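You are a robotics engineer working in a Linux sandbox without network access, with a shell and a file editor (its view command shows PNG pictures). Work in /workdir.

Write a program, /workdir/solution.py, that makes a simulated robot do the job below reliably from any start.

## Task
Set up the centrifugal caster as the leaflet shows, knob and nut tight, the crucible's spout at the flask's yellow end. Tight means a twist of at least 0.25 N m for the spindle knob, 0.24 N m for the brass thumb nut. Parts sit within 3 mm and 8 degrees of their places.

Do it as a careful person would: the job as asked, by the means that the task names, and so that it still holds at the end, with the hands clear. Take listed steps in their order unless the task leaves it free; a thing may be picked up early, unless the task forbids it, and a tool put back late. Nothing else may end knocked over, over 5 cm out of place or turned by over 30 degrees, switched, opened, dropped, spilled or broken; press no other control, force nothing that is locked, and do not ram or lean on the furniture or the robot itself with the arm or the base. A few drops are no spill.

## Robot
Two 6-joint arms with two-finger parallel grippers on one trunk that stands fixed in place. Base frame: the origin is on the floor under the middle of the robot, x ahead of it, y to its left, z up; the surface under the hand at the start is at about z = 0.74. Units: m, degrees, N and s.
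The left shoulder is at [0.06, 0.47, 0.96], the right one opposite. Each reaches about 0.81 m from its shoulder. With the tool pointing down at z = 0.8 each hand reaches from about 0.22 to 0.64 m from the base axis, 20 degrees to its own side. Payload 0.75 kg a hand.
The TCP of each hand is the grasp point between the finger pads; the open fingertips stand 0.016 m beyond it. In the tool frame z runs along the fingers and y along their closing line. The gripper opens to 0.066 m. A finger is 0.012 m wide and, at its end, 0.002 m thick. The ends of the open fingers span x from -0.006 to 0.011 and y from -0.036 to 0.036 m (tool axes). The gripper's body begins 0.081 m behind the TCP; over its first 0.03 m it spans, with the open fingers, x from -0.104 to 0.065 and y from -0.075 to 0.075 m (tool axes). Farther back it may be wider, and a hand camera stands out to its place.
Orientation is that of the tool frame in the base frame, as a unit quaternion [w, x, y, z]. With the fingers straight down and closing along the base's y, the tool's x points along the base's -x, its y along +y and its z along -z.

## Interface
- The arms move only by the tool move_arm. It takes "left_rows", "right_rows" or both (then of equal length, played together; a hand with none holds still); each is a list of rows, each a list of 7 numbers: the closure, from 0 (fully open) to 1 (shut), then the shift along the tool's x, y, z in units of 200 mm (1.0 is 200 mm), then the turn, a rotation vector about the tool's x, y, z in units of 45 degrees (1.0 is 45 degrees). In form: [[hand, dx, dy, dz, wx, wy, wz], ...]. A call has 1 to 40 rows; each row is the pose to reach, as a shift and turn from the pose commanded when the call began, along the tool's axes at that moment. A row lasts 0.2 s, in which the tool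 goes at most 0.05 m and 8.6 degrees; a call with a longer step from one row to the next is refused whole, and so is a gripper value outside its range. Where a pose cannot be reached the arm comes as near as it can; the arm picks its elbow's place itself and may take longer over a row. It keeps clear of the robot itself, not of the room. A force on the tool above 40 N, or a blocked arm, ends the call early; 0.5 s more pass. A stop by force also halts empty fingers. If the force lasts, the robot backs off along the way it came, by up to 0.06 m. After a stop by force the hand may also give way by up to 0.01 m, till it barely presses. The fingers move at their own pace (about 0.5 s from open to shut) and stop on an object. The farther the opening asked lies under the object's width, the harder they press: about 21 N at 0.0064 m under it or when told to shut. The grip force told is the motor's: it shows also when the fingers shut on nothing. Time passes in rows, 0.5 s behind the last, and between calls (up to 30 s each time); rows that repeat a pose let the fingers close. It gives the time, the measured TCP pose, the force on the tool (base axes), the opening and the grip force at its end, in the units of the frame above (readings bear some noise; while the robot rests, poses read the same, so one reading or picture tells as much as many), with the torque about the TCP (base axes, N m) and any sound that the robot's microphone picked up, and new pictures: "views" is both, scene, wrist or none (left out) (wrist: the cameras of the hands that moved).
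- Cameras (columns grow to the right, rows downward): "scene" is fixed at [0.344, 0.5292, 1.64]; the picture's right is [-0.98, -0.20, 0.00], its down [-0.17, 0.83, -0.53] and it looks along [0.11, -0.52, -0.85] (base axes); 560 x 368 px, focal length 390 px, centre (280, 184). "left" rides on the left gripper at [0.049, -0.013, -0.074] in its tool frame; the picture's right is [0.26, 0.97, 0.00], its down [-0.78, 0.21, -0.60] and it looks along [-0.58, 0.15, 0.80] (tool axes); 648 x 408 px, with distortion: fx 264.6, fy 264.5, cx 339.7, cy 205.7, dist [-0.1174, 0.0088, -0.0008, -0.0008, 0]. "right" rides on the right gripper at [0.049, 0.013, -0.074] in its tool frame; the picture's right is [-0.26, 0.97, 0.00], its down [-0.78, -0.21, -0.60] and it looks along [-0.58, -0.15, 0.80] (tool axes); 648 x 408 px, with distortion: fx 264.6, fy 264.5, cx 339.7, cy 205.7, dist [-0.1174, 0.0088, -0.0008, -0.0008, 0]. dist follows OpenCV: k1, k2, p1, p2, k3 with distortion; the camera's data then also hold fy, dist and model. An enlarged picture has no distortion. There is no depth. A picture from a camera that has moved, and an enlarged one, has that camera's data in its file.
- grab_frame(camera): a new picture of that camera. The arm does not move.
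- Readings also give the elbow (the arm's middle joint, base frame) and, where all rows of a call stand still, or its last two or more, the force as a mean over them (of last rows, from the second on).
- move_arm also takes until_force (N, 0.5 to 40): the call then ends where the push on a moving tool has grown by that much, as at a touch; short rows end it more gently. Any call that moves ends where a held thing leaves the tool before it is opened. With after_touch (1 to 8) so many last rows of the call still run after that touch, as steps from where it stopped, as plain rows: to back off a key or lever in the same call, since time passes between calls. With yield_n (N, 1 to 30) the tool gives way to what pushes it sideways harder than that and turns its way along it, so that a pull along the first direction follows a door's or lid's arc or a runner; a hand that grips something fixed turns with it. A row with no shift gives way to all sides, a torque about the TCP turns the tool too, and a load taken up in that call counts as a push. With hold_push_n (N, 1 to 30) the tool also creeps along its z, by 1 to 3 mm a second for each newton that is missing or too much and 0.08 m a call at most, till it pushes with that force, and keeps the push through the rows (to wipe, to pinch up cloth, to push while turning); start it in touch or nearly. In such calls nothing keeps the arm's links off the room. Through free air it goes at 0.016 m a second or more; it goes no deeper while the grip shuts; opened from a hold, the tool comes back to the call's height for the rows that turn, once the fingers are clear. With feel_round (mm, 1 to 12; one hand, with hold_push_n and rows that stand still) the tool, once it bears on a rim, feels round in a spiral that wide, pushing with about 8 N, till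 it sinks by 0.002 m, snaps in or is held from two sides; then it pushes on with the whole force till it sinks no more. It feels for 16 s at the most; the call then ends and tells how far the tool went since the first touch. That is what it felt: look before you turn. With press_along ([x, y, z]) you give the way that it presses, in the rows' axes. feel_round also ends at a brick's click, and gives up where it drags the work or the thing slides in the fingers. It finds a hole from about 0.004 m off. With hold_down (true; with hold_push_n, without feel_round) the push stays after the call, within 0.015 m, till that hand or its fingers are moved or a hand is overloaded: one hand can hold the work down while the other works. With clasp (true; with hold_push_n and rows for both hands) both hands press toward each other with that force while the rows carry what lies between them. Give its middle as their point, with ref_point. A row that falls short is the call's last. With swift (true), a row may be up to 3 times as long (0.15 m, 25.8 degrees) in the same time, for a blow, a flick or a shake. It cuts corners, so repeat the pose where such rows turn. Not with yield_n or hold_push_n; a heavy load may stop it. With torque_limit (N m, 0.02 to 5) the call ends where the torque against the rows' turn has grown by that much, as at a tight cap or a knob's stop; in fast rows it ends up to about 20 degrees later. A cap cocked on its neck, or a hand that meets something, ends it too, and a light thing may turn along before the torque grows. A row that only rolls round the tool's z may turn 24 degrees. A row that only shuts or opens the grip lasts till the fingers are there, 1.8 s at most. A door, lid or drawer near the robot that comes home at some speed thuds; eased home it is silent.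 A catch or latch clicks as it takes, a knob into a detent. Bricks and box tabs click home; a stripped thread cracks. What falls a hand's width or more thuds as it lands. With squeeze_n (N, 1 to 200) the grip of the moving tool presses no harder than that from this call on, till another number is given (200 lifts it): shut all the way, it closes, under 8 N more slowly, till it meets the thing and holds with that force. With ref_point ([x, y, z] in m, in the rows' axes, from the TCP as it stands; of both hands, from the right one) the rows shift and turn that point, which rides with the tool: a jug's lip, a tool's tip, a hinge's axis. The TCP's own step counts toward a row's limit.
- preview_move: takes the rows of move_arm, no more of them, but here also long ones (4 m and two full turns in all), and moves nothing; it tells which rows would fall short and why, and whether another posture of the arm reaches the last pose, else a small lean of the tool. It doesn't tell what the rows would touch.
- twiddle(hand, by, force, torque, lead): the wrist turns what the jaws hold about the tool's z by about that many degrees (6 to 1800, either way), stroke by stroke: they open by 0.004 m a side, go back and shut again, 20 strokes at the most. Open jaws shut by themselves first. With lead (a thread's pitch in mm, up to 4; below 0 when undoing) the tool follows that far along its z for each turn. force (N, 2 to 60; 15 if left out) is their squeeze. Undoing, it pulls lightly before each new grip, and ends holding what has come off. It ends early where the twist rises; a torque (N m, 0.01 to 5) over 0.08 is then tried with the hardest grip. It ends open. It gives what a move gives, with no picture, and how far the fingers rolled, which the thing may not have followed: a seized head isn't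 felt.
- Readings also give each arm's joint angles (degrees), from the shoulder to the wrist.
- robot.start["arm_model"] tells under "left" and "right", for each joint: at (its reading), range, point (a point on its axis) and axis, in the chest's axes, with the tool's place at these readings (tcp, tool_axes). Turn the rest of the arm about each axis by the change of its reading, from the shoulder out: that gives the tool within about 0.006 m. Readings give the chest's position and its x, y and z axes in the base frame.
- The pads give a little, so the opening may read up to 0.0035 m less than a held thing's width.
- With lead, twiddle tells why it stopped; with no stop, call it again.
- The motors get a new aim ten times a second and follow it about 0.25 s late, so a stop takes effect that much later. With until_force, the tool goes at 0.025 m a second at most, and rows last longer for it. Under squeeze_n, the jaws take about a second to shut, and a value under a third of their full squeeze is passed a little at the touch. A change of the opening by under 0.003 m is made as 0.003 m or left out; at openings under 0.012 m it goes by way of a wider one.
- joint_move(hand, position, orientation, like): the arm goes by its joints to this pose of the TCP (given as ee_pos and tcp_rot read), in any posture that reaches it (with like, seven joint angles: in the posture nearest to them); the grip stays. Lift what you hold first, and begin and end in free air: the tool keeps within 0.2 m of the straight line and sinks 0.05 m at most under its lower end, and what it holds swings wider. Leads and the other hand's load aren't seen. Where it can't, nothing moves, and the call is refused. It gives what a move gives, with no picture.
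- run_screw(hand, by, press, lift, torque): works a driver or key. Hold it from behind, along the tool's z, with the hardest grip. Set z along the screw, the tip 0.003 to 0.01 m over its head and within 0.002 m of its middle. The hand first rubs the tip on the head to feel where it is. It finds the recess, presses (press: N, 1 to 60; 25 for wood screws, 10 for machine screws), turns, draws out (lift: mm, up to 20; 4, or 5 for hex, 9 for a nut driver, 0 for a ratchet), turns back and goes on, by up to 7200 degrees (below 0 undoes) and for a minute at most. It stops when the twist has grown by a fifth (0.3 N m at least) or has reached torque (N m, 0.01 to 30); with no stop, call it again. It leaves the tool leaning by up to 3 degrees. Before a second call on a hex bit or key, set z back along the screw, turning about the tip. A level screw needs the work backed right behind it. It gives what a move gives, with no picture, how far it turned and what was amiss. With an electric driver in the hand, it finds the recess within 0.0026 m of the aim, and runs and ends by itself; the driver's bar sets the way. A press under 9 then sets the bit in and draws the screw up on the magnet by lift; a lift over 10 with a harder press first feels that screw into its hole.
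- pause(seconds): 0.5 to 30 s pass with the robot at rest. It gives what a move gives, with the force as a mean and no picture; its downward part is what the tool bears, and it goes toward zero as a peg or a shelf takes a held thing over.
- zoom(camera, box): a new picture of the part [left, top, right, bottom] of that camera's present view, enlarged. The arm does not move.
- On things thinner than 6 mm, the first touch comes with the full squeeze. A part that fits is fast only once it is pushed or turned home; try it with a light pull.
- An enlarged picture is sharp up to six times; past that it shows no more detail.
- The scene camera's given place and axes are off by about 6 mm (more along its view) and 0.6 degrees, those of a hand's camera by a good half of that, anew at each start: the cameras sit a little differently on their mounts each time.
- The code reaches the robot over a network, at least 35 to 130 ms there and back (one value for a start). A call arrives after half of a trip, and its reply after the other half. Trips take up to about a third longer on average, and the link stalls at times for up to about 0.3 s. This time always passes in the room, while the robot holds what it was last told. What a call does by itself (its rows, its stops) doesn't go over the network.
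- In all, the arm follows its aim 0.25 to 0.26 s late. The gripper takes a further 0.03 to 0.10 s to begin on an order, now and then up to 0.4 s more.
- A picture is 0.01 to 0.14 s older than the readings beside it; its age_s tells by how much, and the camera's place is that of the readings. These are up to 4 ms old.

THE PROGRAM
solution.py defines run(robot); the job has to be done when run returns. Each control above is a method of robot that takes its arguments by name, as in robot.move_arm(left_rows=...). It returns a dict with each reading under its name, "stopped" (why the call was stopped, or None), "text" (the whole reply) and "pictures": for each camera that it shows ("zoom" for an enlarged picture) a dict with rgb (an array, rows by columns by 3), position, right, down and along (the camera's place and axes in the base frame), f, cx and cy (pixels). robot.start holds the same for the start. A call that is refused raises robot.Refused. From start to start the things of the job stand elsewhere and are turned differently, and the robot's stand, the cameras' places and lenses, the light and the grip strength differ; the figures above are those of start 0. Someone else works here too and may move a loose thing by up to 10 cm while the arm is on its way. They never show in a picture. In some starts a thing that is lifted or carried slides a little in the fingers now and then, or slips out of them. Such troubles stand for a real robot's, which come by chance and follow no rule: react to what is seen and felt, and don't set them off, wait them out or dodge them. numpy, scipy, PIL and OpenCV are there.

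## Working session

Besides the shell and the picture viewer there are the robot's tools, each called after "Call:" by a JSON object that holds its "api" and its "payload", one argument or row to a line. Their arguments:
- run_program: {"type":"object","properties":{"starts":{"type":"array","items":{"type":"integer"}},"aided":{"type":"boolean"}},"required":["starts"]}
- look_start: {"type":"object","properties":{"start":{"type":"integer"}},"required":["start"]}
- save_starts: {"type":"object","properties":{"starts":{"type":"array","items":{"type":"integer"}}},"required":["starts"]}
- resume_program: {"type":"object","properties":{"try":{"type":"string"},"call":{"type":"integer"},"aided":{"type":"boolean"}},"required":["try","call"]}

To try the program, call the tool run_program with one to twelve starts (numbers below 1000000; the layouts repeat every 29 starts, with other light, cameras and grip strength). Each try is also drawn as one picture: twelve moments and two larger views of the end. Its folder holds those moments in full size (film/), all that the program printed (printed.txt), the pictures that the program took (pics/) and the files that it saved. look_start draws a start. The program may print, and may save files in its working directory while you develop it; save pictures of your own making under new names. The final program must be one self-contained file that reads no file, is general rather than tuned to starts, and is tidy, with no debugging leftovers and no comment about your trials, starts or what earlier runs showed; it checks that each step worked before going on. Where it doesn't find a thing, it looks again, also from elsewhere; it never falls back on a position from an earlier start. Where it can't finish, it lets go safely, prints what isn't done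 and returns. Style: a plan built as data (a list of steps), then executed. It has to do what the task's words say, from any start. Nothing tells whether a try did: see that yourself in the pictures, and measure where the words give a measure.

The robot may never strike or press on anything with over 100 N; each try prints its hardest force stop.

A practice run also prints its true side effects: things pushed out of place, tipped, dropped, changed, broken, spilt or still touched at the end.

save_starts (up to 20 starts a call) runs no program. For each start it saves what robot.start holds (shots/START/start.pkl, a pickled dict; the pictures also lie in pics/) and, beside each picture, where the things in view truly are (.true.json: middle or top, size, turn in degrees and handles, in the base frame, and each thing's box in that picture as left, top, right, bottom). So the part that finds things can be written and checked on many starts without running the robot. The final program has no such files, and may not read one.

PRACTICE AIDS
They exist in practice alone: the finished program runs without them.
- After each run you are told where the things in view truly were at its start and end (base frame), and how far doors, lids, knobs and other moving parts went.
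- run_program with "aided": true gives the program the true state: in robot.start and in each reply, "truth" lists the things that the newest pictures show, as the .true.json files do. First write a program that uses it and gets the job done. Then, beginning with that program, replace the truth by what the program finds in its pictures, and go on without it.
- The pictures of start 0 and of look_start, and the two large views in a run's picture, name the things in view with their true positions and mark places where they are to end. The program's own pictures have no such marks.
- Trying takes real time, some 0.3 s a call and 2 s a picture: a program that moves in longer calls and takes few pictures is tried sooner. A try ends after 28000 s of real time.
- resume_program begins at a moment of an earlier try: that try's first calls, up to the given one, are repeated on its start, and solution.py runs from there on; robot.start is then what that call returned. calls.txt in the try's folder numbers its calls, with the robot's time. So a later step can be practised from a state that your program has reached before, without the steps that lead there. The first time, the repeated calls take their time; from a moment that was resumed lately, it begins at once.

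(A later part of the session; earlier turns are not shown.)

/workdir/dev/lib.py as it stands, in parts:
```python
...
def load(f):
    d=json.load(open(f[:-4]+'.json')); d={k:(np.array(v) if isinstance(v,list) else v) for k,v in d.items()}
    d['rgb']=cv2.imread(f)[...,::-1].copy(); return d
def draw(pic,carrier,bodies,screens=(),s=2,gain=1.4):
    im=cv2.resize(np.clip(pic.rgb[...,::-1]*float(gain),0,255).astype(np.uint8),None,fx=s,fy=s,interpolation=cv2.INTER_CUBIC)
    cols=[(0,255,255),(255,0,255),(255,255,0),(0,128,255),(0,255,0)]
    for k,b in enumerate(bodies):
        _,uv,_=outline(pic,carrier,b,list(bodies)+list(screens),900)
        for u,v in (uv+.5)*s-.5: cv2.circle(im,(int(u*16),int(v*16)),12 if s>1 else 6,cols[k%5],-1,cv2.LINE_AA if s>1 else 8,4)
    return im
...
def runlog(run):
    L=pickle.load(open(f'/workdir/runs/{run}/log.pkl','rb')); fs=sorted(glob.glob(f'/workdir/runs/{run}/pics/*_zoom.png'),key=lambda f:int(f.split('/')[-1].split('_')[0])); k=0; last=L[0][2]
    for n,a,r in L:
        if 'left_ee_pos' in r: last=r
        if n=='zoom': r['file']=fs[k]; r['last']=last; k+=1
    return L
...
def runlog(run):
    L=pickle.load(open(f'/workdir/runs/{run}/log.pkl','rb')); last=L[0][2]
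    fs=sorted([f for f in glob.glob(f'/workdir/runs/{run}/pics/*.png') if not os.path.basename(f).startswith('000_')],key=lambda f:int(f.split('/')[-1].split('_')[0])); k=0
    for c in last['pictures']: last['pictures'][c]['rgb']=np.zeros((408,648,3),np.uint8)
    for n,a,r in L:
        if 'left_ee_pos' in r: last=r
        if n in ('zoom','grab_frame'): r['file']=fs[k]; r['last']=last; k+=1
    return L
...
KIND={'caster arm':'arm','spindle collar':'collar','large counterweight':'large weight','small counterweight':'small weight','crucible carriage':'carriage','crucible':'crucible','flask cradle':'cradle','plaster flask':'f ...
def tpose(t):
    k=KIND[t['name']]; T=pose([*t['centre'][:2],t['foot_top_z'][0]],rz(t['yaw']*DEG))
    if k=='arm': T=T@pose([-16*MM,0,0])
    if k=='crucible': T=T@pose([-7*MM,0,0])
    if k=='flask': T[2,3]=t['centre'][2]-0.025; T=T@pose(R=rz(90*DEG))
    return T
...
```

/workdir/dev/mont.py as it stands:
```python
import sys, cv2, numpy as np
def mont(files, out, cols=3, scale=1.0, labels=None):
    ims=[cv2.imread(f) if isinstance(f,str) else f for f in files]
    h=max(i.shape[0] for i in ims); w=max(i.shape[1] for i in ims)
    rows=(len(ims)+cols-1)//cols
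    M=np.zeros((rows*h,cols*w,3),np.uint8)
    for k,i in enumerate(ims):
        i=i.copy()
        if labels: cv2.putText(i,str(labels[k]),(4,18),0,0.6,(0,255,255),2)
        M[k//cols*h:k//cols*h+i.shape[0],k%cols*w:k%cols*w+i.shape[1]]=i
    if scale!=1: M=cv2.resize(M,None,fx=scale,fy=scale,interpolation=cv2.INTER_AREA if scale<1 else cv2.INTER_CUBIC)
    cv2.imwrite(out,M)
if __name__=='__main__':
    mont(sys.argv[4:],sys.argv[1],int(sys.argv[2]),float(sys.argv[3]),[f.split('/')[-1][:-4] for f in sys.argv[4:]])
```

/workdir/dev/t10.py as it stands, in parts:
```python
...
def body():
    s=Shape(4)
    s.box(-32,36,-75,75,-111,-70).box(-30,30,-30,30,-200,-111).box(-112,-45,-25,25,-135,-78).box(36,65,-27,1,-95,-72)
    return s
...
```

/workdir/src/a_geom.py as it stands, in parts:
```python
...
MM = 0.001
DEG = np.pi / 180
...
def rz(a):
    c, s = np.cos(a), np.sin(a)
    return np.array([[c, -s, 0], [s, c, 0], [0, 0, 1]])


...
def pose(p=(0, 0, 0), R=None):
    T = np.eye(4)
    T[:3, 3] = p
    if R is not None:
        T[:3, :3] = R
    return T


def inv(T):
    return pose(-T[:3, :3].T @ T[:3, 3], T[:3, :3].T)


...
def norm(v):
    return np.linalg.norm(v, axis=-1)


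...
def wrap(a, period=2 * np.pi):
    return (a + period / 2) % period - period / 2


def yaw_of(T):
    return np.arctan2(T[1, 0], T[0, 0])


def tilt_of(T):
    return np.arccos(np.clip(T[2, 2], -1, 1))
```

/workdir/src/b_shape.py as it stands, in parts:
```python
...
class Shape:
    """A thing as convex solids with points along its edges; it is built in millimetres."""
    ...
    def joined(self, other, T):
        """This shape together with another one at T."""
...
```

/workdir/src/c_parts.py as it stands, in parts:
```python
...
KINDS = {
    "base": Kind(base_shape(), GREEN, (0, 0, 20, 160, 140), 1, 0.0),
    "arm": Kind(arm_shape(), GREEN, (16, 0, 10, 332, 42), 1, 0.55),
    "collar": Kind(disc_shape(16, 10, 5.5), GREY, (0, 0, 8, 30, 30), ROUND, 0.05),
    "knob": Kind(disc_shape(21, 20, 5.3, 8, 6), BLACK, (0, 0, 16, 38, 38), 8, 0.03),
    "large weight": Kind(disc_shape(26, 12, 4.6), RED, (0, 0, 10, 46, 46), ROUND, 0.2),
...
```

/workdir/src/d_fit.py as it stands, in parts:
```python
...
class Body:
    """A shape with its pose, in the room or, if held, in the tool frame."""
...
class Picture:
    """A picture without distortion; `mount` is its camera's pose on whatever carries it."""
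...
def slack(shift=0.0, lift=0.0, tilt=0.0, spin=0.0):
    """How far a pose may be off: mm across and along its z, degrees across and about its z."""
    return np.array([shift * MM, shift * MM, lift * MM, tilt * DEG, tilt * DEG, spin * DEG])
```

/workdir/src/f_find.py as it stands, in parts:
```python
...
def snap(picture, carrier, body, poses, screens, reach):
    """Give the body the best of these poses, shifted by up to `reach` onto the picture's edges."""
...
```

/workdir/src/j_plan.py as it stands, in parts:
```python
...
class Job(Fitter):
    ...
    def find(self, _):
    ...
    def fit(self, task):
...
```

View /workdir/dev/a.png

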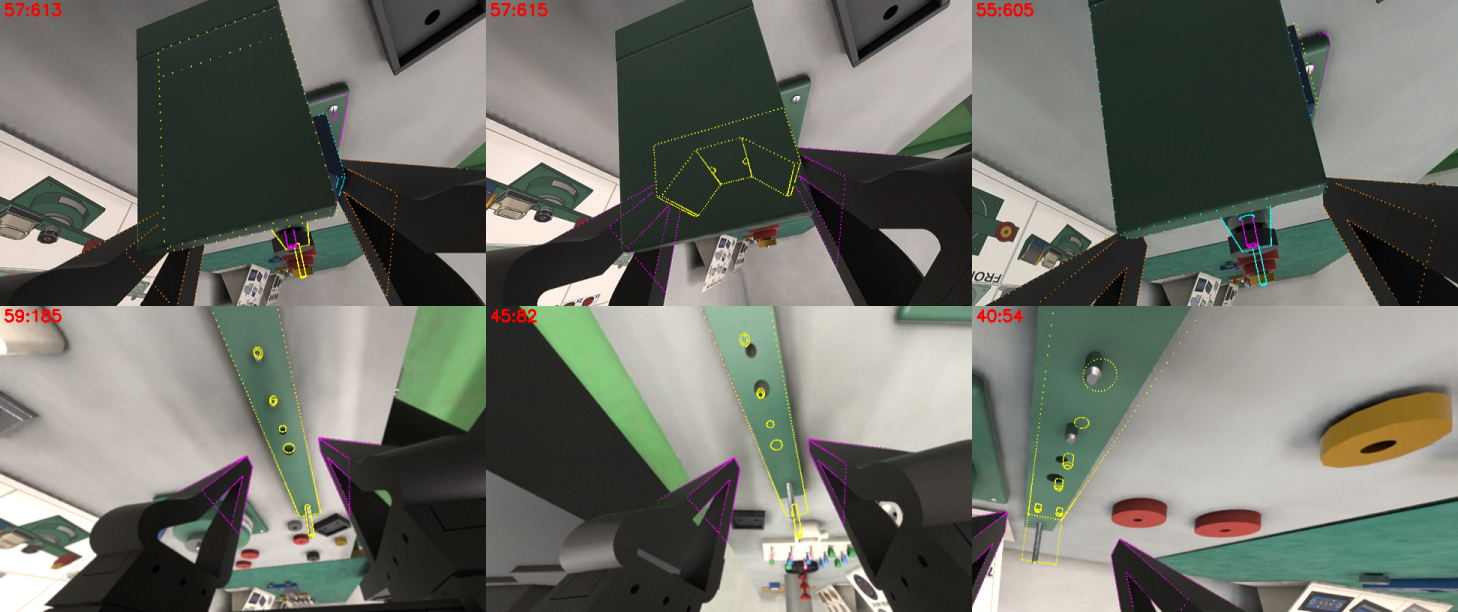

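```bash
cd /workdir/dev; ls *.py | tr '\n' ' '; cat > replay.py <<'E'
from lib import *
class Stop(Exception): pass
class Replay:
    "gives the logged replies back as long as the calls are of the same kind"
    Refused=type('Refused',(Exception,),{})
    def __init__(s,run,n=0):
        s.L=runlog(run); s.n=n; s.start=s.L[0][2]
        for c in s.start['pictures']: s.start['pictures'][c]['rgb']=cv2.imread(f'/workdir/runs/{run}/pics/000_{c}.png')[...,::-1].copy()
    def __getattr__(s,name):
        def f(**k):
            s.n+=1; n,a,r=s.L[s.n]
            if n!=name: raise Stop(f'{s.n}: {name} for {n}')
            if 'file' in r:
                for p in r['pictures'].values(): p['rgb']=cv2.imread(r['file'])[...,::-1].copy()
            return r
        return f
E
cat > t34.py <<'E'
from replay import *
import copy
# collect the survey's pictures with the state, for offline tests
out=[]
for run in sys.argv[1:]:
    Rb=Replay(run); P=Job(Rb); old=Job.confirm; olds=Job.search
    def confirm(hand,picture,body,screens,bench):
        T0=body.T; ok=old(P,hand,picture,body,screens,bench)
        out.append(dict(run=run,c=Rb.n,name=body.name,T0=T0,T=body.T,H=hand.T,mount=hand.mount,scr=[(b.name,b.T,b.held,None if b.kind else b.shape) for b in screens],bench=bench,ok=ok,sup=body.support,file=Rb.L[Rb.n][2]['file'],truth=Rb.L[Rb.n][2].get('truth',[])))
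        return ok
    P.confirm=confirm
    try: P.find(None)
    except (Stop,Trouble) as e: print(run,e)
pickle.dump(out,open(os.environ['OUT'],'wb'))
E
(OUT=conf1.pkl python3 t34.py 026_start{68,48,58,61,40,55,59} 025_start{19,5} &); OUT=conf2.pkl python3 t34.py 026_start{66,42,45,50,57} 025_start{4,7,6,2}; sleep 5; ls -la conf*.pkl
```

```text
cal.py cmp.py core0.py dims.py e1.py e10.py e11.py e12.py e13.py e2.py e3.py e30.py e31.py e4.py e5.py e6.py e7.py e8.py e9.py ed.py full.py jt.py lib.py mont.py moved.py rec.py show.py shows.py sim.py t1.py t10.py t11.py t12.py t13.py t14.py t15.py t16.py t17.py t2.py t20.py t21.py t22.py t23.py t24.py t25.py t26.py t3.py t30.py t31.py t32.py t33.py t4.py t5.py t6.py t7.py t8.py t9.py tr.py 026_start50 not to be seen: large weight
025_start4 15: zoom for move_arm
025_start7 14: zoom for move_arm
025_start6 21: move_arm for zoom
025_start2 29: zoom for move_arm
-rw-r--r-- 1 agent agent 611119 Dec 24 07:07 conf2.pkl
```

```bash
cd /workdir/dev; sleep 20; cat > t35.py <<'E'
from lib import *
C=pickle.load(open('conf1.pkl','rb'))+pickle.load(open('conf2.pkl','rb'))
def judge(c,T):
    ts=[tpose(t) for t in c['truth'] if KIND.get(t['name'])==c['name']]
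    if not ts: return 1,0
    t=min(ts,key=lambda t:norm((t-T)[:2,3])); return norm((t-T)[:2,3]),wrap(yaw_of(T)-yaw_of(t),2*np.pi/KINDS[c['name']].symmetry)/DEG
if __name__=='__main__':
  ims=[]
  for c in C:
    d,a=judge(c,c['T'])
    if c['name']=='arm' or c['name']!='base' and ((d<0.04)!=c['ok'] or c['ok'] and abs(a)>25):
        print(c['run'],c['c'],c['name'],c['ok'],'sup %.2f d %.0f a %.0f'%(c['sup'],d*1e3,a),'z %.0f tilt %.0f'%(c['T'][2,3]*1e3,tilt_of(c['T'])/DEG))
        if c['name']=='arm' and c['ok'] and abs(a)>20 or c['name']=='large weight':
            pic=Picture(load(c['file']),c['mount']); ims.append(cv2.resize(draw(pic,c['H'],[Body(c['name'],c['T'])],[Body(*s) for s in c['scr']],s=1,gain=1.1),(648,408)))
  ims=ims[:6]
  while len(ims)%3: ims.append(ims[0]*0)
  cv2.imwrite('a.png',cv2.resize(np.vstack([np.hstack(ims[i:i+3]) for i in range(0,len(ims),3)]),None,fx=.8,fy=.8))
E
python3 t35.py
```

```text
026_start68 58 arm False sup 0.59 d 11 a -1 z 737 tilt 4
026_start68 59 arm False sup 0.53 d 9 a -2 z 754 tilt 7
026_start68 60 arm True sup 0.62 d 20 a -2 z 755 tilt 3
026_start48 39 arm True sup 0.68 d 7 a -1 z 740 tilt 1
026_start58 15 arm True sup 0.78 d 11 a 1 z 740 tilt 1
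026_start61 44 large weight False sup 0.00 d 13 a -0 z 740 tilt 0
026_start61 47 arm True sup 0.91 d 11 a -2 z 739 tilt 0
026_start40 14 arm False sup 0.50 d 6 a -2 z 742 tilt 1
026_start40 15 arm True sup 0.60 d 75 a 178 z 743 tilt 6
026_start55 15 arm True sup 0.82 d 9 a 0 z 736 tilt 1
026_start59 20 arm False sup 0.49 d 15 a -5 z 741 tilt 0
026_start59 21 arm False sup 0.52 d 40 a -4 z 746 tilt 3
026_start59 22 arm False sup 0.45 d 59 a -5 z 743 tilt 1
026_start59 29 arm True sup 0.64 d 13 a -5 z 736 tilt 0
026_start59 35 large weight False sup 0.00 d 19 a 1 z 738 tilt 0
026_start59 70 large weight False sup 0.00 d 20 a -3 z 740 tilt 0
025_start19 25 crucible True sup 0.74 d 10 a 180 z 740 tilt 3
025_start5 9 large weight False sup 0.00 d 2 a -3 z 739 tilt 0
025_start5 10 large weight False sup 0.00 d 5 a 2 z 740 tilt 0
025_start5 11 large weight False sup 0.98 d 2 a -3 z 741 tilt 1
025_start5 12 large weight False sup 0.00 d 5 a 2 z 740 tilt 0
026_start66 17 arm False sup 0.47 d 65 a 179 z 740 tilt 4
026_start66 18 arm False sup 0.50 d 32 a 2 z 742 tilt 3
026_start66 25 flask False sup 0.38 d 27 a 29 z 745 tilt 1
026_start66 45 arm True sup 0.78 d 6 a 0 z 741 tilt 1
026_start42 9 large weight False sup 0.00 d 17 a 2 z 740 tilt 0
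026_start42 12 arm True sup 0.76 d 16 a 0 z 740 tilt 0
026_start45 17 arm False sup 0.48 d 42 a -180 z 747 tilt 3
026_start45 18 arm False sup 0.60 d 35 a 1 z 743 tilt 4
026_start45 19 arm True sup 0.64 d 55 a 1 z 745 tilt 4
026_start50 27 arm True sup 0.73 d 3 a -1 z 738 tilt 1
026_start57 9 arm True sup 0.68 d 5 a 2 z 740 tilt 0
026_start57 19 crucible True sup 0.69 d 11 a -178 z 739 tilt 2
025_start4 10 large weight False sup 0.00 d 11 a 1 z 741 tilt 0
025_start4 11 large weight False sup 0.00 d 8 a -1 z 739 tilt 0
025_start4 12 flask False sup 0.00 d 11 a -7 z 741 tilt 0
025_start4 13 small weight False sup 1.00 d 14 a -0 z 739 tilt 1
025_start7 9 carriage False sup 0.74 d 23 a 3 z 728 tilt 1
025_start7 10 arm False sup 0.00 d 12 a -4 z 738 tilt 0
025_start7 11 knob False sup 0.00 d 2 a -4 z 740 tilt 0
025_start7 12 small weight False sup 1.00 d 5 a 1 z 741 tilt 0
025_start7 13 collar False sup 0.00 d 7 a -2 z 736 tilt 0
025_start6 11 arm True sup 0.76 d 27 a -3 z 739 tilt 1
025_start6 20 nut False sup 0.00 d 19 a -10 z 739 tilt 0
```

View /workdir/dev/a.png

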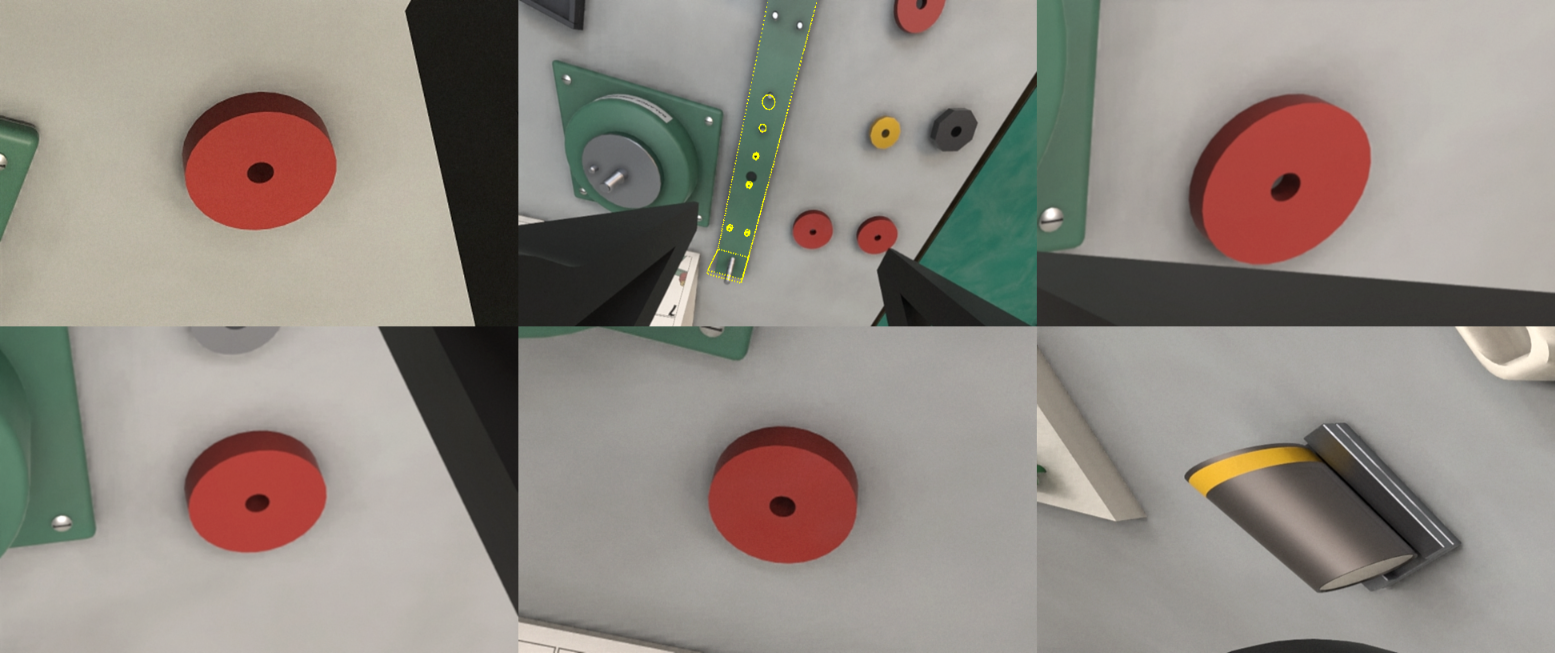

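```bash
cd /workdir/dev; cat > t36.py <<'E'
from t35 import *
C=[c for c in C if c['run'].startswith('026') or c['run']=='025_start19']
MARKS=Shape().joined(KINDS['arm'].shape,np.eye(4)); e=MARKS.edges; MARKS.edges=e[~((abs(e[:,3])>0.99)&(abs(e[:,1])>0.019))]
print(len(e),len(MARKS.edges))
for c in C:
    if c['name'] not in sys.argv[1:] or judge(c,c['T'])[0]>0.1: continue
    pic=Picture(load(c['file']),c['mount']); scr=[Body(*s) for s in c['scr']]; H=c['H']; b=Body(c['name'],c['T'])
    mid=pose(np.array([b.kind.patch[0],0,0])*MM*(b.name=='arm')); res=[]; t0=time.time()
    for ang in (0,np.pi):
        T=c['T']@mid@pose(R=rz(ang))@inv(mid); sc=0
        if b.name=='arm':
            m=Body('arm',T,shape=MARKS); sc=snap(pic,H,m,[T@pose((x*MM,0,0)) for x in range(-80,81,4)],scr,2*MM); T=m.T
        b.T=T
        for reach in (14,7): fit([pic],H,slack(),{b:slack(8,8,3,4)},scr,reach)
        det=0
        if b.name=='arm':
            m.T=b.T; fit([pic],H,slack(),{m:slack()},scr,4); det=m.support
        d,a=judge(c,b.T); res.append((abs(a),'[d%2.0f a%3.0f snap %.2f sup %.2f/%d det %.2f ev %3.0f]'%(d*1e3,abs(a),sc,b.support,b.seen,det,b.seen*(b.support-.35))))
    print(c['run'][4:],c['c'],c['name'],*[r[1] for r in sorted(res)],'%.1fs'%(time.time()-t0))
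E
python3 t36.py arm; python3 t36.py crucible
```

```text
2300 1848
start68 58 arm [d11 a  1 snap 0.46 sup 0.60/481 det 0.73 ev 122] [d122 a179 snap 0.20 sup 0.54/471 det 0.39 ev  91] 0.3s
start68 59 arm [d12 a  1 snap 0.36 sup 0.63/479 det 0.75 ev 134] [d107 a177 snap 0.18 sup 0.45/465 det 0.31 ev  46] 0.2s
start68 60 arm [d11 a  1 snap 0.38 sup 0.58/481 det 0.68 ev 113] [d125 a179 snap 0.18 sup 0.46/477 det 0.35 ev  53] 0.3s
start48 39 arm [d 7 a  1 snap 0.48 sup 0.68/499 det 0.80 ev 162] [d102 a179 snap 0.22 sup 0.67/429 det 0.44 ev 137] 0.2s
start58 15 arm [d11 a  1 snap 0.55 sup 0.78/317 det 0.77 ev 137] [d34 a179 snap 0.12 sup 0.61/394 det 0.23 ev 102] 0.2s
start61 47 arm [d11 a  2 snap 0.52 sup 0.91/489 det 0.88 ev 275] [d31 a178 snap 0.10 sup 0.49/479 det 0.23 ev  69] 0.2s
start40 14 arm [d 6 a  2 snap 0.51 sup 0.49/498 det 0.70 ev  72] [d106 a179 snap 0.18 sup 0.51/486 det 0.41 ev  77] 0.2s
start40 15 arm [d 5 a  2 snap 0.38 sup 0.49/497 det 0.71 ev  72] [d74 a178 snap 0.28 sup 0.59/489 det 0.42 ev 119] 0.2s
start55 15 arm [d 9 a  0 snap 0.55 sup 0.82/343 det 0.66 ev 161] [d20 a180 snap 0.15 sup 0.49/396 det 0.25 ev  54] 0.2s
start59 20 arm [d15 a  5 snap 0.53 sup 0.49/492 det 0.66 ev  69] [d105 a175 snap 0.10 sup 0.45/492 det 0.29 ev  49] 0.2s
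start59 21 arm [d15 a  5 snap 0.45 sup 0.53/492 det 0.64 ev  87] [d73 a176 snap 0.13 sup 0.51/497 det 0.35 ev  79] 0.2s
start59 22 arm [d15 a  5 snap 0.49 sup 0.51/492 det 0.66 ev  78] [d104 a175 snap 0.14 sup 0.41/492 det 0.29 ev  30] 0.2s
start59 29 arm [d13 a  5 snap 0.51 sup 0.64/384 det 0.55 ev 111] [d30 a176 snap 0.15 sup 0.55/403 det 0.26 ev  80] 0.2s
start66 17 arm [d89 a  2 snap 0.11 sup 0.43/341 det 0.24 ev  26] [d124 a180 snap 0.12 sup 0.41/315 det 0.23 ev  18] 0.2s
start66 18 arm [d 6 a  0 snap 0.34 sup 0.59/291 det 0.39 ev  71] [d65 a179 snap 0.13 sup 0.50/354 det 0.30 ev  52] 0.2s
start66 45 arm [d 6 a  0 snap 0.50 sup 0.77/489 det 0.71 ev 205] [d34 a180 snap 0.13 sup 0.56/464 det 0.28 ev  96] 0.2s
start42 12 arm [d16 a  0 snap 0.57 sup 0.76/487 det 0.85 ev 200] [d120 a180 snap 0.15 sup 0.50/491 det 0.30 ev  73] 0.2s
start45 17 arm [d15 a  0 snap 0.47 sup 0.43/491 det 0.59 ev  39] [d103 a179 snap 0.23 sup 0.56/490 det 0.38 ev 101] 0.3s
start45 18 arm [d13 a  0 snap 0.38 sup 0.48/493 det 0.67 ev  62] [d75 a179 snap 0.18 sup 0.57/489 det 0.30 ev 109] 0.2s
start45 19 arm [d10 a  1 snap 0.41 sup 0.39/496 det 0.65 ev  17] [d72 a179 snap 0.16 sup 0.48/452 det 0.24 ev  59] 0.2s
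start50 27 arm [d 3 a  1 snap 0.53 sup 0.74/481 det 0.74 ev 186] [d19 a180 snap 0.11 sup 0.48/469 det 0.23 ev  63] 0.2s
start57 9 arm [d 5 a  2 snap 0.57 sup 0.68/497 det 0.85 ev 165] [d100 a178 snap 0.22 sup 0.61/488 det 0.36 ev 125] 0.2s
2300 1848
start68 11 crucible [d20 a  3 snap 0.00 sup 0.82/270 det 0.00 ev 127] [d19 a178 snap 0.00 sup 0.76/241 det 0.00 ev 100] 0.1s
start48 28 crucible [d11 a  0 snap 0.00 sup 0.75/230 det 0.00 ev  92] [d12 a180 snap 0.00 sup 0.68/249 det 0.00 ev  82] 0.0s
start58 36 crucible [d 3 a  2 snap 0.00 sup 0.84/254 det 0.00 ev 124] [d 4 a178 snap 0.00 sup 0.71/245 det 0.00 ev  87] 0.1s
start61 48 crucible [d19 a  2 snap 0.00 sup 0.75/256 det 0.00 ev 103] [d18 a179 snap 0.00 sup 0.69/259 det 0.00 ev  88] 0.0s
start40 29 crucible [d 8 a  0 snap 0.00 sup 0.81/248 det 0.00 ev 115] [d 9 a180 snap 0.00 sup 0.73/248 det 0.00 ev  94] 0.1s
start55 34 crucible [d12 a  1 snap 0.00 sup 0.80/244 det 0.00 ev 110] [d12 a180 snap 0.00 sup 0.71/255 det 0.00 ev  91] 0.1s
start59 37 crucible [d30 a  5 snap 0.00 sup 0.74/243 det 0.00 ev  96] [d31 a175 snap 0.00 sup 0.64/254 det 0.00 ev  73] 0.1s
start19 25 crucible [d 9 a  0 snap 0.00 sup 0.73/215 det 0.00 ev  82] [d10 a180 snap 0.00 sup 0.74/215 det 0.00 ev  84] 0.0s
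start66 51 crucible [d 5 a  0 snap 0.00 sup 0.82/247 det 0.00 ev 117] [d 4 a180 snap 0.00 sup 0.72/254 det 0.00 ev  93] 0.1s
start42 51 crucible [d21 a  1 snap 0.00 sup 0.81/243 det 0.00 ev 111] [d22 a179 snap 0.00 sup 0.70/255 det 0.00 ev  90] 0.1s
start45 31 crucible [d12 a  1 snap 0.00 sup 0.74/257 det 0.00 ev 101] [d12 a179 snap 0.00 sup 0.68/244 det 0.00 ev  80] 0.1s
start50 21 crucible [d 6 a  1 snap 0.00 sup 0.77/246 det 0.00 ev 103] [d 6 a179 snap 0.00 sup 0.64/255 det 0.00 ev  74] 0.0s
start57 19 crucible [d10 a  2 snap 0.00 sup 0.68/245 det 0.00 ev  81] [d11 a178 snap 0.00 sup 0.69/250 det 0.00 ev  85] 0.1s
```

```bash
cd /workdir; wc src/*; cat src/a_geom.py src/b_shape.py src/c_parts.py
```

```text
   94   262  1882 src/a_geom.py
  113   699  5414 src/b_shape.py
  122   874  5694 src/c_parts.py
  175  1238  9682 src/d_fit.py
  344  2262 17200 src/e_hand.py
  117   800  6321 src/f_find.py
  274  1763 15352 src/g_place.py
  209  1635 11210 src/h_grasp.py
  271  1592 13234 src/i_skills.py
  185   900  8418 src/j_plan.py
 1904 12025 94407 total
from collections import Counter, namedtuple
from contextlib import contextmanager, suppress
from functools import cached_property, lru_cache
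from heapq import heappop, heappush
from itertools import dropwhile, islice, product
from operator import itemgetter

import cv2
import numpy as np
from scipy.spatial import ConvexHull
from scipy.spatial.transform import Rotation

MM = 0.001
DEG = np.pi / 180
BENCH = 0.74
UP = np.array([0.0, 0.0, 1.0])


# ------------------------------------------------------------------ poses

def rx(a):
    c, s = np.cos(a), np.sin(a)
    return np.array([[1, 0, 0], [0, c, -s], [0, s, c]])


def ry(a):
    c, s = np.cos(a), np.sin(a)
    return np.array([[c, 0, s], [0, 1, 0], [-s, 0, c]])


def rz(a):
    c, s = np.cos(a), np.sin(a)
    return np.array([[c, -s, 0], [s, c, 0], [0, 0, 1]])


def turn(vector):
    return cv2.Rodrigues(np.asarray(vector, float))[0]


def rotvec(R):
    return Rotation.from_matrix(R).as_rotvec()


def pose(p=(0, 0, 0), R=None):
    T = np.eye(4)
    T[:3, 3] = p
    if R is not None:
        T[:3, :3] = R
    return T


def inv(T):
    return pose(-T[:3, :3].T @ T[:3, 3], T[:3, :3].T)


def apply(T, points):
    return np.asarray(points) @ T[:3, :3].T + T[:3, 3]


def step(x):
    """The pose of a shift and a rotation vector."""
    return pose(x[:3], turn(x[3:]))


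def between(A, B):
    """The shift and the rotation vector that lead from A to B, in A's axes."""
    D = inv(A) @ B
    return np.r_[D[:3, 3], rotvec(D[:3, :3])]


def raised(T, dz):
    return pose(UP * dz) @ T


def norm(v):
    return np.linalg.norm(v, axis=-1)


def unit(v):
    return v / np.maximum(norm(v), 1e-12)[..., None]


def wrap(a, period=2 * np.pi):
    return (a + period / 2) % period - period / 2


def yaw_of(T):
    return np.arctan2(T[1, 0], T[0, 0])


def tilt_of(T):
    return np.arccos(np.clip(T[2, 2], -1, 1))


# ------------------------------------------------------------------ shapes

Solid = namedtuple("Solid", "planes corners middle radius")


class Shape:
    """A thing as convex solids with points along its edges; it is built in millimetres."""

    def __init__(self, spacing=1.5):
        self.spacing = spacing
        self.solids = []
        self.edges = np.zeros((0, 13))

    def line(self, a, b, face1=UP, face2=UP, outline_only=False):
        a, b = np.asarray(a, float), np.asarray(b, float)
        count = max(1, int(norm(b - a) / self.spacing + 0.37))
        points = a + (b - a) * ((np.arange(count) + 0.5) / count)[:, None]
        rest = np.tile(np.r_[unit(b - a), face1, face2, outline_only], (count, 1))
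        self.edges = np.vstack([self.edges, np.c_[points * MM, rest]])
        return self

    def mark(self, ring, face=UP):
        """A closed line on a face, such as the rim of a hole."""
        for a, b in zip(ring, np.roll(ring, -1, 0)):
            self.line(a, b, face, face)
        return self

    def loft(self, rings, soft=(), crease=35, drawn=True):
        """A solid through rings; the rings in `soft` and flat creases show as an outline only."""
        rings = np.asarray(rings, float)
        thinned = rings[:, ::max(1, rings.shape[1] // 16)].reshape(-1, 3) * MM
        planes = np.unique(ConvexHull(thinned).equations.round(6), axis=0)
        self.solids.append(Solid(planes, thinned, thinned.mean(0), norm(thinned - thinned.mean(0)).max()))
        if not drawn:
            return self
        ahead = np.roll(rings, -1, 1)
        sides = unit(np.cross(ahead[1:] - rings[:-1], rings[1:] - ahead[:-1]))
        caps = unit(np.cross(rings, ahead).sum(1))[:, None] * np.ones_like(rings)
        faces = np.concatenate([-caps[:1], sides, caps[-1:]])
        faces *= np.sign(caps[0, 0] @ (rings[-1].mean(0) - rings[0].mean(0)))
        for k, ring in enumerate(rings):
            for i, corner in enumerate(ring):
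                self.line(corner, ahead[k, i], faces[k, i], faces[k + 1, i], k in soft)
                if k:
                    f, g = faces[k, i], faces[k, i - 1]
                    self.line(rings[k - 1, i], corner, f, g, f @ g > np.cos(crease * DEG))
        return self

    def lathe(self, profile, x=0.0, y=0.0, sides=48, **style):
        return self.loft([circle(r, z, x, y, sides) for r, z in profile], **style)

    def box(self, x0, x1, y0, y1, z0, z1, **style):
        return self.loft([oblong(x0, x1, y0, y1, z) for z in (z0, z1)], **style)

    def joined(self, other, T):
        """This shape together with another one at T."""
        both, R = Shape(), T[:3, :3]
        both.solids = self.solids + [Solid(planes @ inv(T), apply(T, corners), apply(T, middle), radius)
                                     for planes, corners, middle, radius in other.solids]
        both.edges = np.vstack([self.edges, np.c_[
            apply(T, other.edges[:, :3]), (other.edges[:, 3:12].reshape(-1, 3) @ R.T).reshape(-1, 9), other.edges[:, 12]]])
        return both

    @cached_property
    def corners(self):
        return np.vstack([solid.corners for solid in self.solids])

    @cached_property
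    def skin(self):
        """Points all over the thing, to test for collisions."""
        thinned = self.edges[np.unique((self.edges[:, :3] / (5 * MM)).round(), axis=0, return_index=True)[1], :3]
        return np.vstack([self.corners, thinned])

    def facing(self, eye):
        """The edge points, with their directions, that face an eye."""
        ray = eye - self.edges[:, :3]
        a, b = (ray * self.edges[:, 6:9]).sum(1) > 0, (ray * self.edges[:, 9:12]).sum(1) > 0
        return self.edges[np.where(self.edges[:, 12] > 0, a ^ b, a | b), :6]

    def hides(self, eye, points, margin):
        """Which of the points the thing, grown by a margin, hides from an eye."""
        hidden = np.zeros(len(points), bool)
        rays = unit(points - eye)
        for planes, _, middle, radius in self.solids:
            along = rays @ (middle - eye)
            near = np.flatnonzero((norm(middle - eye) ** 2 - along ** 2 < (radius + abs(margin)) ** 2) & ~hidden)
            start = points[near] @ planes[:, :3].T + planes[:, 3] - margin
            slope = planes[:, :3] @ eye + planes[:, 3] - margin - start + 1e-12
            cut = -start / slope
            hidden[near] = (np.where(slope < 0, cut, 0).max(1, initial=0)
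                            < np.where(slope > 0, cut, 1).min(1, initial=1))
        return hidden

    def distance(self, points, far=0.05):
        """A lower bound of the nearest point's distance from the thing; below 0 inside it."""
        for planes, _, middle, radius in self.solids:
            near = points[((points - middle) ** 2).sum(1) < (radius + max(far, 0)) ** 2]
            far = (near @ planes[:, :3].T + planes[:, 3]).max(1).min(initial=far)
        return far


def circle(r, z, x=0.0, y=0.0, sides=32):
    a = np.arange(sides) * 2 * np.pi / sides
    return np.c_[x + r * np.cos(a), y + r * np.sin(a), np.full(sides, z)]


def oblong(x0, x1, y0, y1, z, r=0.0):
    """A rectangle, with its corners rounded by r."""
    middles = [(x1 - r, y1 - r), (x0 + r, y1 - r), (x0 + r, y0 + r), (x1 - r, y0 + r)]
    return np.array([(x + r * np.cos(a), y + r * np.sin(a), z) for k, (x, y) in enumerate(middles)
                     for a in (k + np.linspace(0, 1, 6 if r else 1)) * np.pi / 2])


# ------------------------------------------------------------------ the caster's parts and the gripper

def add_pin(shape, x, y, r, z0, z1):
    return shape.lathe([(r, z0), (r, z1 - 1.3), (r - 1, z1)], x, y, 16)


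def base_shape():
    s = Shape(3)
    s.loft([oblong(e - 79.7, 79.7 - e, e - 69.7, 69.7 - e, z, 3 - 0.9 * e) for e, z in
            ((2.5, 0), (0.75, 0.75), (0, 2.5), (0, 7.5), (0.75, 9.25), (2.5, 10))], soft=range(6))
    s.lathe([(61.8, 10), (60.5, 42.2), (59.7, 44.8), (48, 49.7)], soft=(1, 2, 3))
    s.spacing = 1.5
    s.lathe([(35.8, 49.7), (35.8, 61.7)], sides=32, soft=(0,))
    s.spacing = 1
    s.lathe([(5.5, 62), (5.5, 69), (5, 70.5)], sides=16, soft=(1, 2))
    for x, y, z in oblong(-67.2, 67.2, -57.3, 57.3, 11):
        s.mark(circle(3.8, z, x, y, 16))
    return add_pin(add_pin(s, 0, 0, 4.7, 69, 100), 24, 0, 3, 62, 71)


def arm_shape():
    s = Shape(3).box(-150, 182, -20, 20, 0, 12).box(177, 182, -20, 20, 12, 66)
    s.spacing = 1
    s.mark(circle(6.2, 12)).mark(circle(3.5, 12, 24, 0, 24))
    for x, y in ((52, 0), (84, 0), (142, 11), (142, -11)):
        add_pin(s, x, y, 3, 12, 19)
    return add_pin(s, -120, 0, 4, 12, 64.5)


def disc_shape(r, top, hole, sides=48, boss=0):
    s = Shape().lathe([(r, boss), (r, top)], sides=sides).mark(circle(hole, top))
    return s.lathe([(r / 2, 0), (r / 2, boss)], drawn=False) if boss else s


def carriage_shape():
    s = Shape().box(-31.8, 31.8, -24.8, 24.8, 0.3, 15.8)
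    s.solids = []
    s.box(-31.8, 31.8, -24.8, 24.8, 0, 8, drawn=False)
    for a in (-1, 1):
        s.box(*sorted((a * 27.5, a * 31.8)), -24.8, 24.8, 0, 15.8, drawn=False)
        s.box(-31.8, 31.8, *sorted((a * 20.5, a * 24.8)), 0, 15.8, drawn=False)
        s.mark(circle(3.6, 8.2, a * 16, 0, 20))
    return s.mark(oblong(-27.5, 27.5, -20.5, 20.5, 15.8)).mark(oblong(-27.2, 27.2, -20.2, 20.2, 8.2))


def cradle_shape():
    s = Shape().box(-20, 20, -9.6, 9.6, 0, 8, drawn=False)
    for a in (-1, 1):
        s.loft([[(x, a * y, z) for y, z in ((9.6, 0), (28, 0), (28, 24.3), (26, 24.3), (9.6, 8))]
                for x in (-20, 20)], crease=20)
        s.mark(circle(3.8, 8, 0, a * 11, 20))
        s.line((a * 20, -9.6, 8), (a * 20, 9.6, 8), UP, (a, 0, 0))
        s.line((a * 20, -9.6, 0), (a * 20, 9.6, 0), -UP, (a, 0, 0))
    seam = np.isclose(abs(s.edges[:, 1]), 9.6 * MM) & (s.edges[:, 2] < 7.99 * MM)
    s.edges = s.edges[~seam]
    return s


def crucible_shape():
    s = Shape().loft([oblong(e - 25.7, 26.9 - e, e - 19.2, 19.2 - e, z, 11.2 - e / 2) for e, z in
                      ((2.2, 1), (0, 5), (0, 34), (1.8, 36))], soft=range(4))
    s.mark(oblong(-20.3, 21.5, -13.1, 13.1, 36.1, 6)).mark(circle(3.6, 41, 0, 26.1, 16)[:, [2, 0, 1]], (1, 0, 0))
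    return s.loft([circle(r, x, 0, 26.1, 24)[:, [2, 0, 1]] for r, x in ((8.1, 26), (8.1, 39), (6, 41))], soft=range(3))


def flask_shape():
    def ring(r, x):
        return circle(r, x, 0, 25, 48)[:, [2, 0, 1]]

    s = Shape().loft([ring(25, -29.8), ring(25, 29.8)])
    for x in (-27.7, -20.5):
        for a, b in zip(ring(25.1, x), np.roll(ring(25.1, x), -1, 0)):
            outward = unit((a + b) / 2 - (x, 0, 25))
            s.line(a, b, outward, outward)
    return s.mark(ring(23.5, -29.8), (-1, 0, 0)).mark(ring(23.5, 29.8), (1, 0, 0))


@lru_cache(None)
def jaws_shape(gap):
    s = Shape()
    for a in (-1, 1):
        def at(x, y, z):
            return x, a * (gap / 2 + y), z

        s.loft([[at(x0, y0, z), at(x1, y0, z), at(x1, y1, z), at(x0, y1, z)] for x0, x1, y0, y1, z in
                ((-1.3, 8.7, 0, 1.4, 14.9), (-19, 17.9, 4.9, 23.7, -34))])
        for x in (-9.1, 8.4):
            s.line(at(2, 1.75, -2.4), at(x, 4.9, -34), (0, -a, 0), (0, -a, 0))
        s.loft([[at(x0, 5, z), at(x1, 5, z), at(x2, 10, z), at(x2, y, z), at(x0, y, z)] for x0, x1, x2, y, z in
                ((-19, 18, 19, 24, -34), (-22, 22, 28, 40, -46), (-26, 25, 33, 40, -66))], drawn=False)
    return s


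def gripper_shape():
    s = Shape(10).box(-28, 28, -75, 75, -111, -68).box(-30, 30, -30, 30, -200, -111)
    return s.box(-120, -28, -25, 25, -135, -78).box(28, 65, -27, 27, -100, -72)


# tint: log brightness, red over green and green over blue, against the bench.
# patch: middle, length and width of what has that tint, in mm. symmetry: like positions in a turn.
Kind = namedtuple("Kind", "shape tint patch symmetry mass")
GREEN, RED, YELLOW, BLUE = (-0.3, -0.21, 0.1), (-0.45, 0.7, 0.04), (0.0, 0.2, 0.85), (-0.55, -0.32, -0.35)
BLACK, GREY, WHITE = (-0.75, 0.0, -0.03), (-0.15, 0.0, -0.02), (0.4, 0.04, 0.05)
ROUND = 48
KINDS = {
    "base": Kind(base_shape(), GREEN, (0, 0, 20, 160, 140), 1, 0.0),
    "arm": Kind(arm_shape(), GREEN, (16, 0, 10, 332, 42), 1, 0.55),
    "collar": Kind(disc_shape(16, 10, 5.5), GREY, (0, 0, 8, 30, 30), ROUND, 0.05),
    "knob": Kind(disc_shape(21, 20, 5.3, 8, 6), BLACK, (0, 0, 16, 38, 38), 8, 0.03),
    "large weight": Kind(disc_shape(26, 12, 4.6), RED, (0, 0, 10, 46, 46), ROUND, 0.2),
    "small weight": Kind(disc_shape(20, 12, 4.6), RED, (0, 0, 10, 36, 36), ROUND, 0.12),
    "nut": Kind(disc_shape(15.5, 14, 4.3, 12, 4), YELLOW, (0, 0, 12, 28, 28), 12, 0.05),
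    "carriage": Kind(carriage_shape(), BLACK, (0, 0, 10, 64, 50), 2, 0.05),
    "cradle": Kind(cradle_shape(), BLUE, (0, 0, 14, 40, 56), 2, 0.05),
    "crucible": Kind(crucible_shape(), WHITE, (2, 0, 32, 54, 38), 1, 0.05),
    "flask": Kind(flask_shape(), YELLOW, (-24, 0, 45, 9, 44), 1, 0.2),
}
GRIPPER, FOREARM_SHAPE = gripper_shape(), Shape(20).box(-250, 25, -30, 30, -28, 28)
FLASK_REST = Shape(8).box(-35, 35, -36, 36, 0, 12)
LEAFLET = Shape(15).loft([[(-4, y, 0), (195, y, 0), (165, y, 275), (134, y, 275)] for y in (-222, 222)])
```

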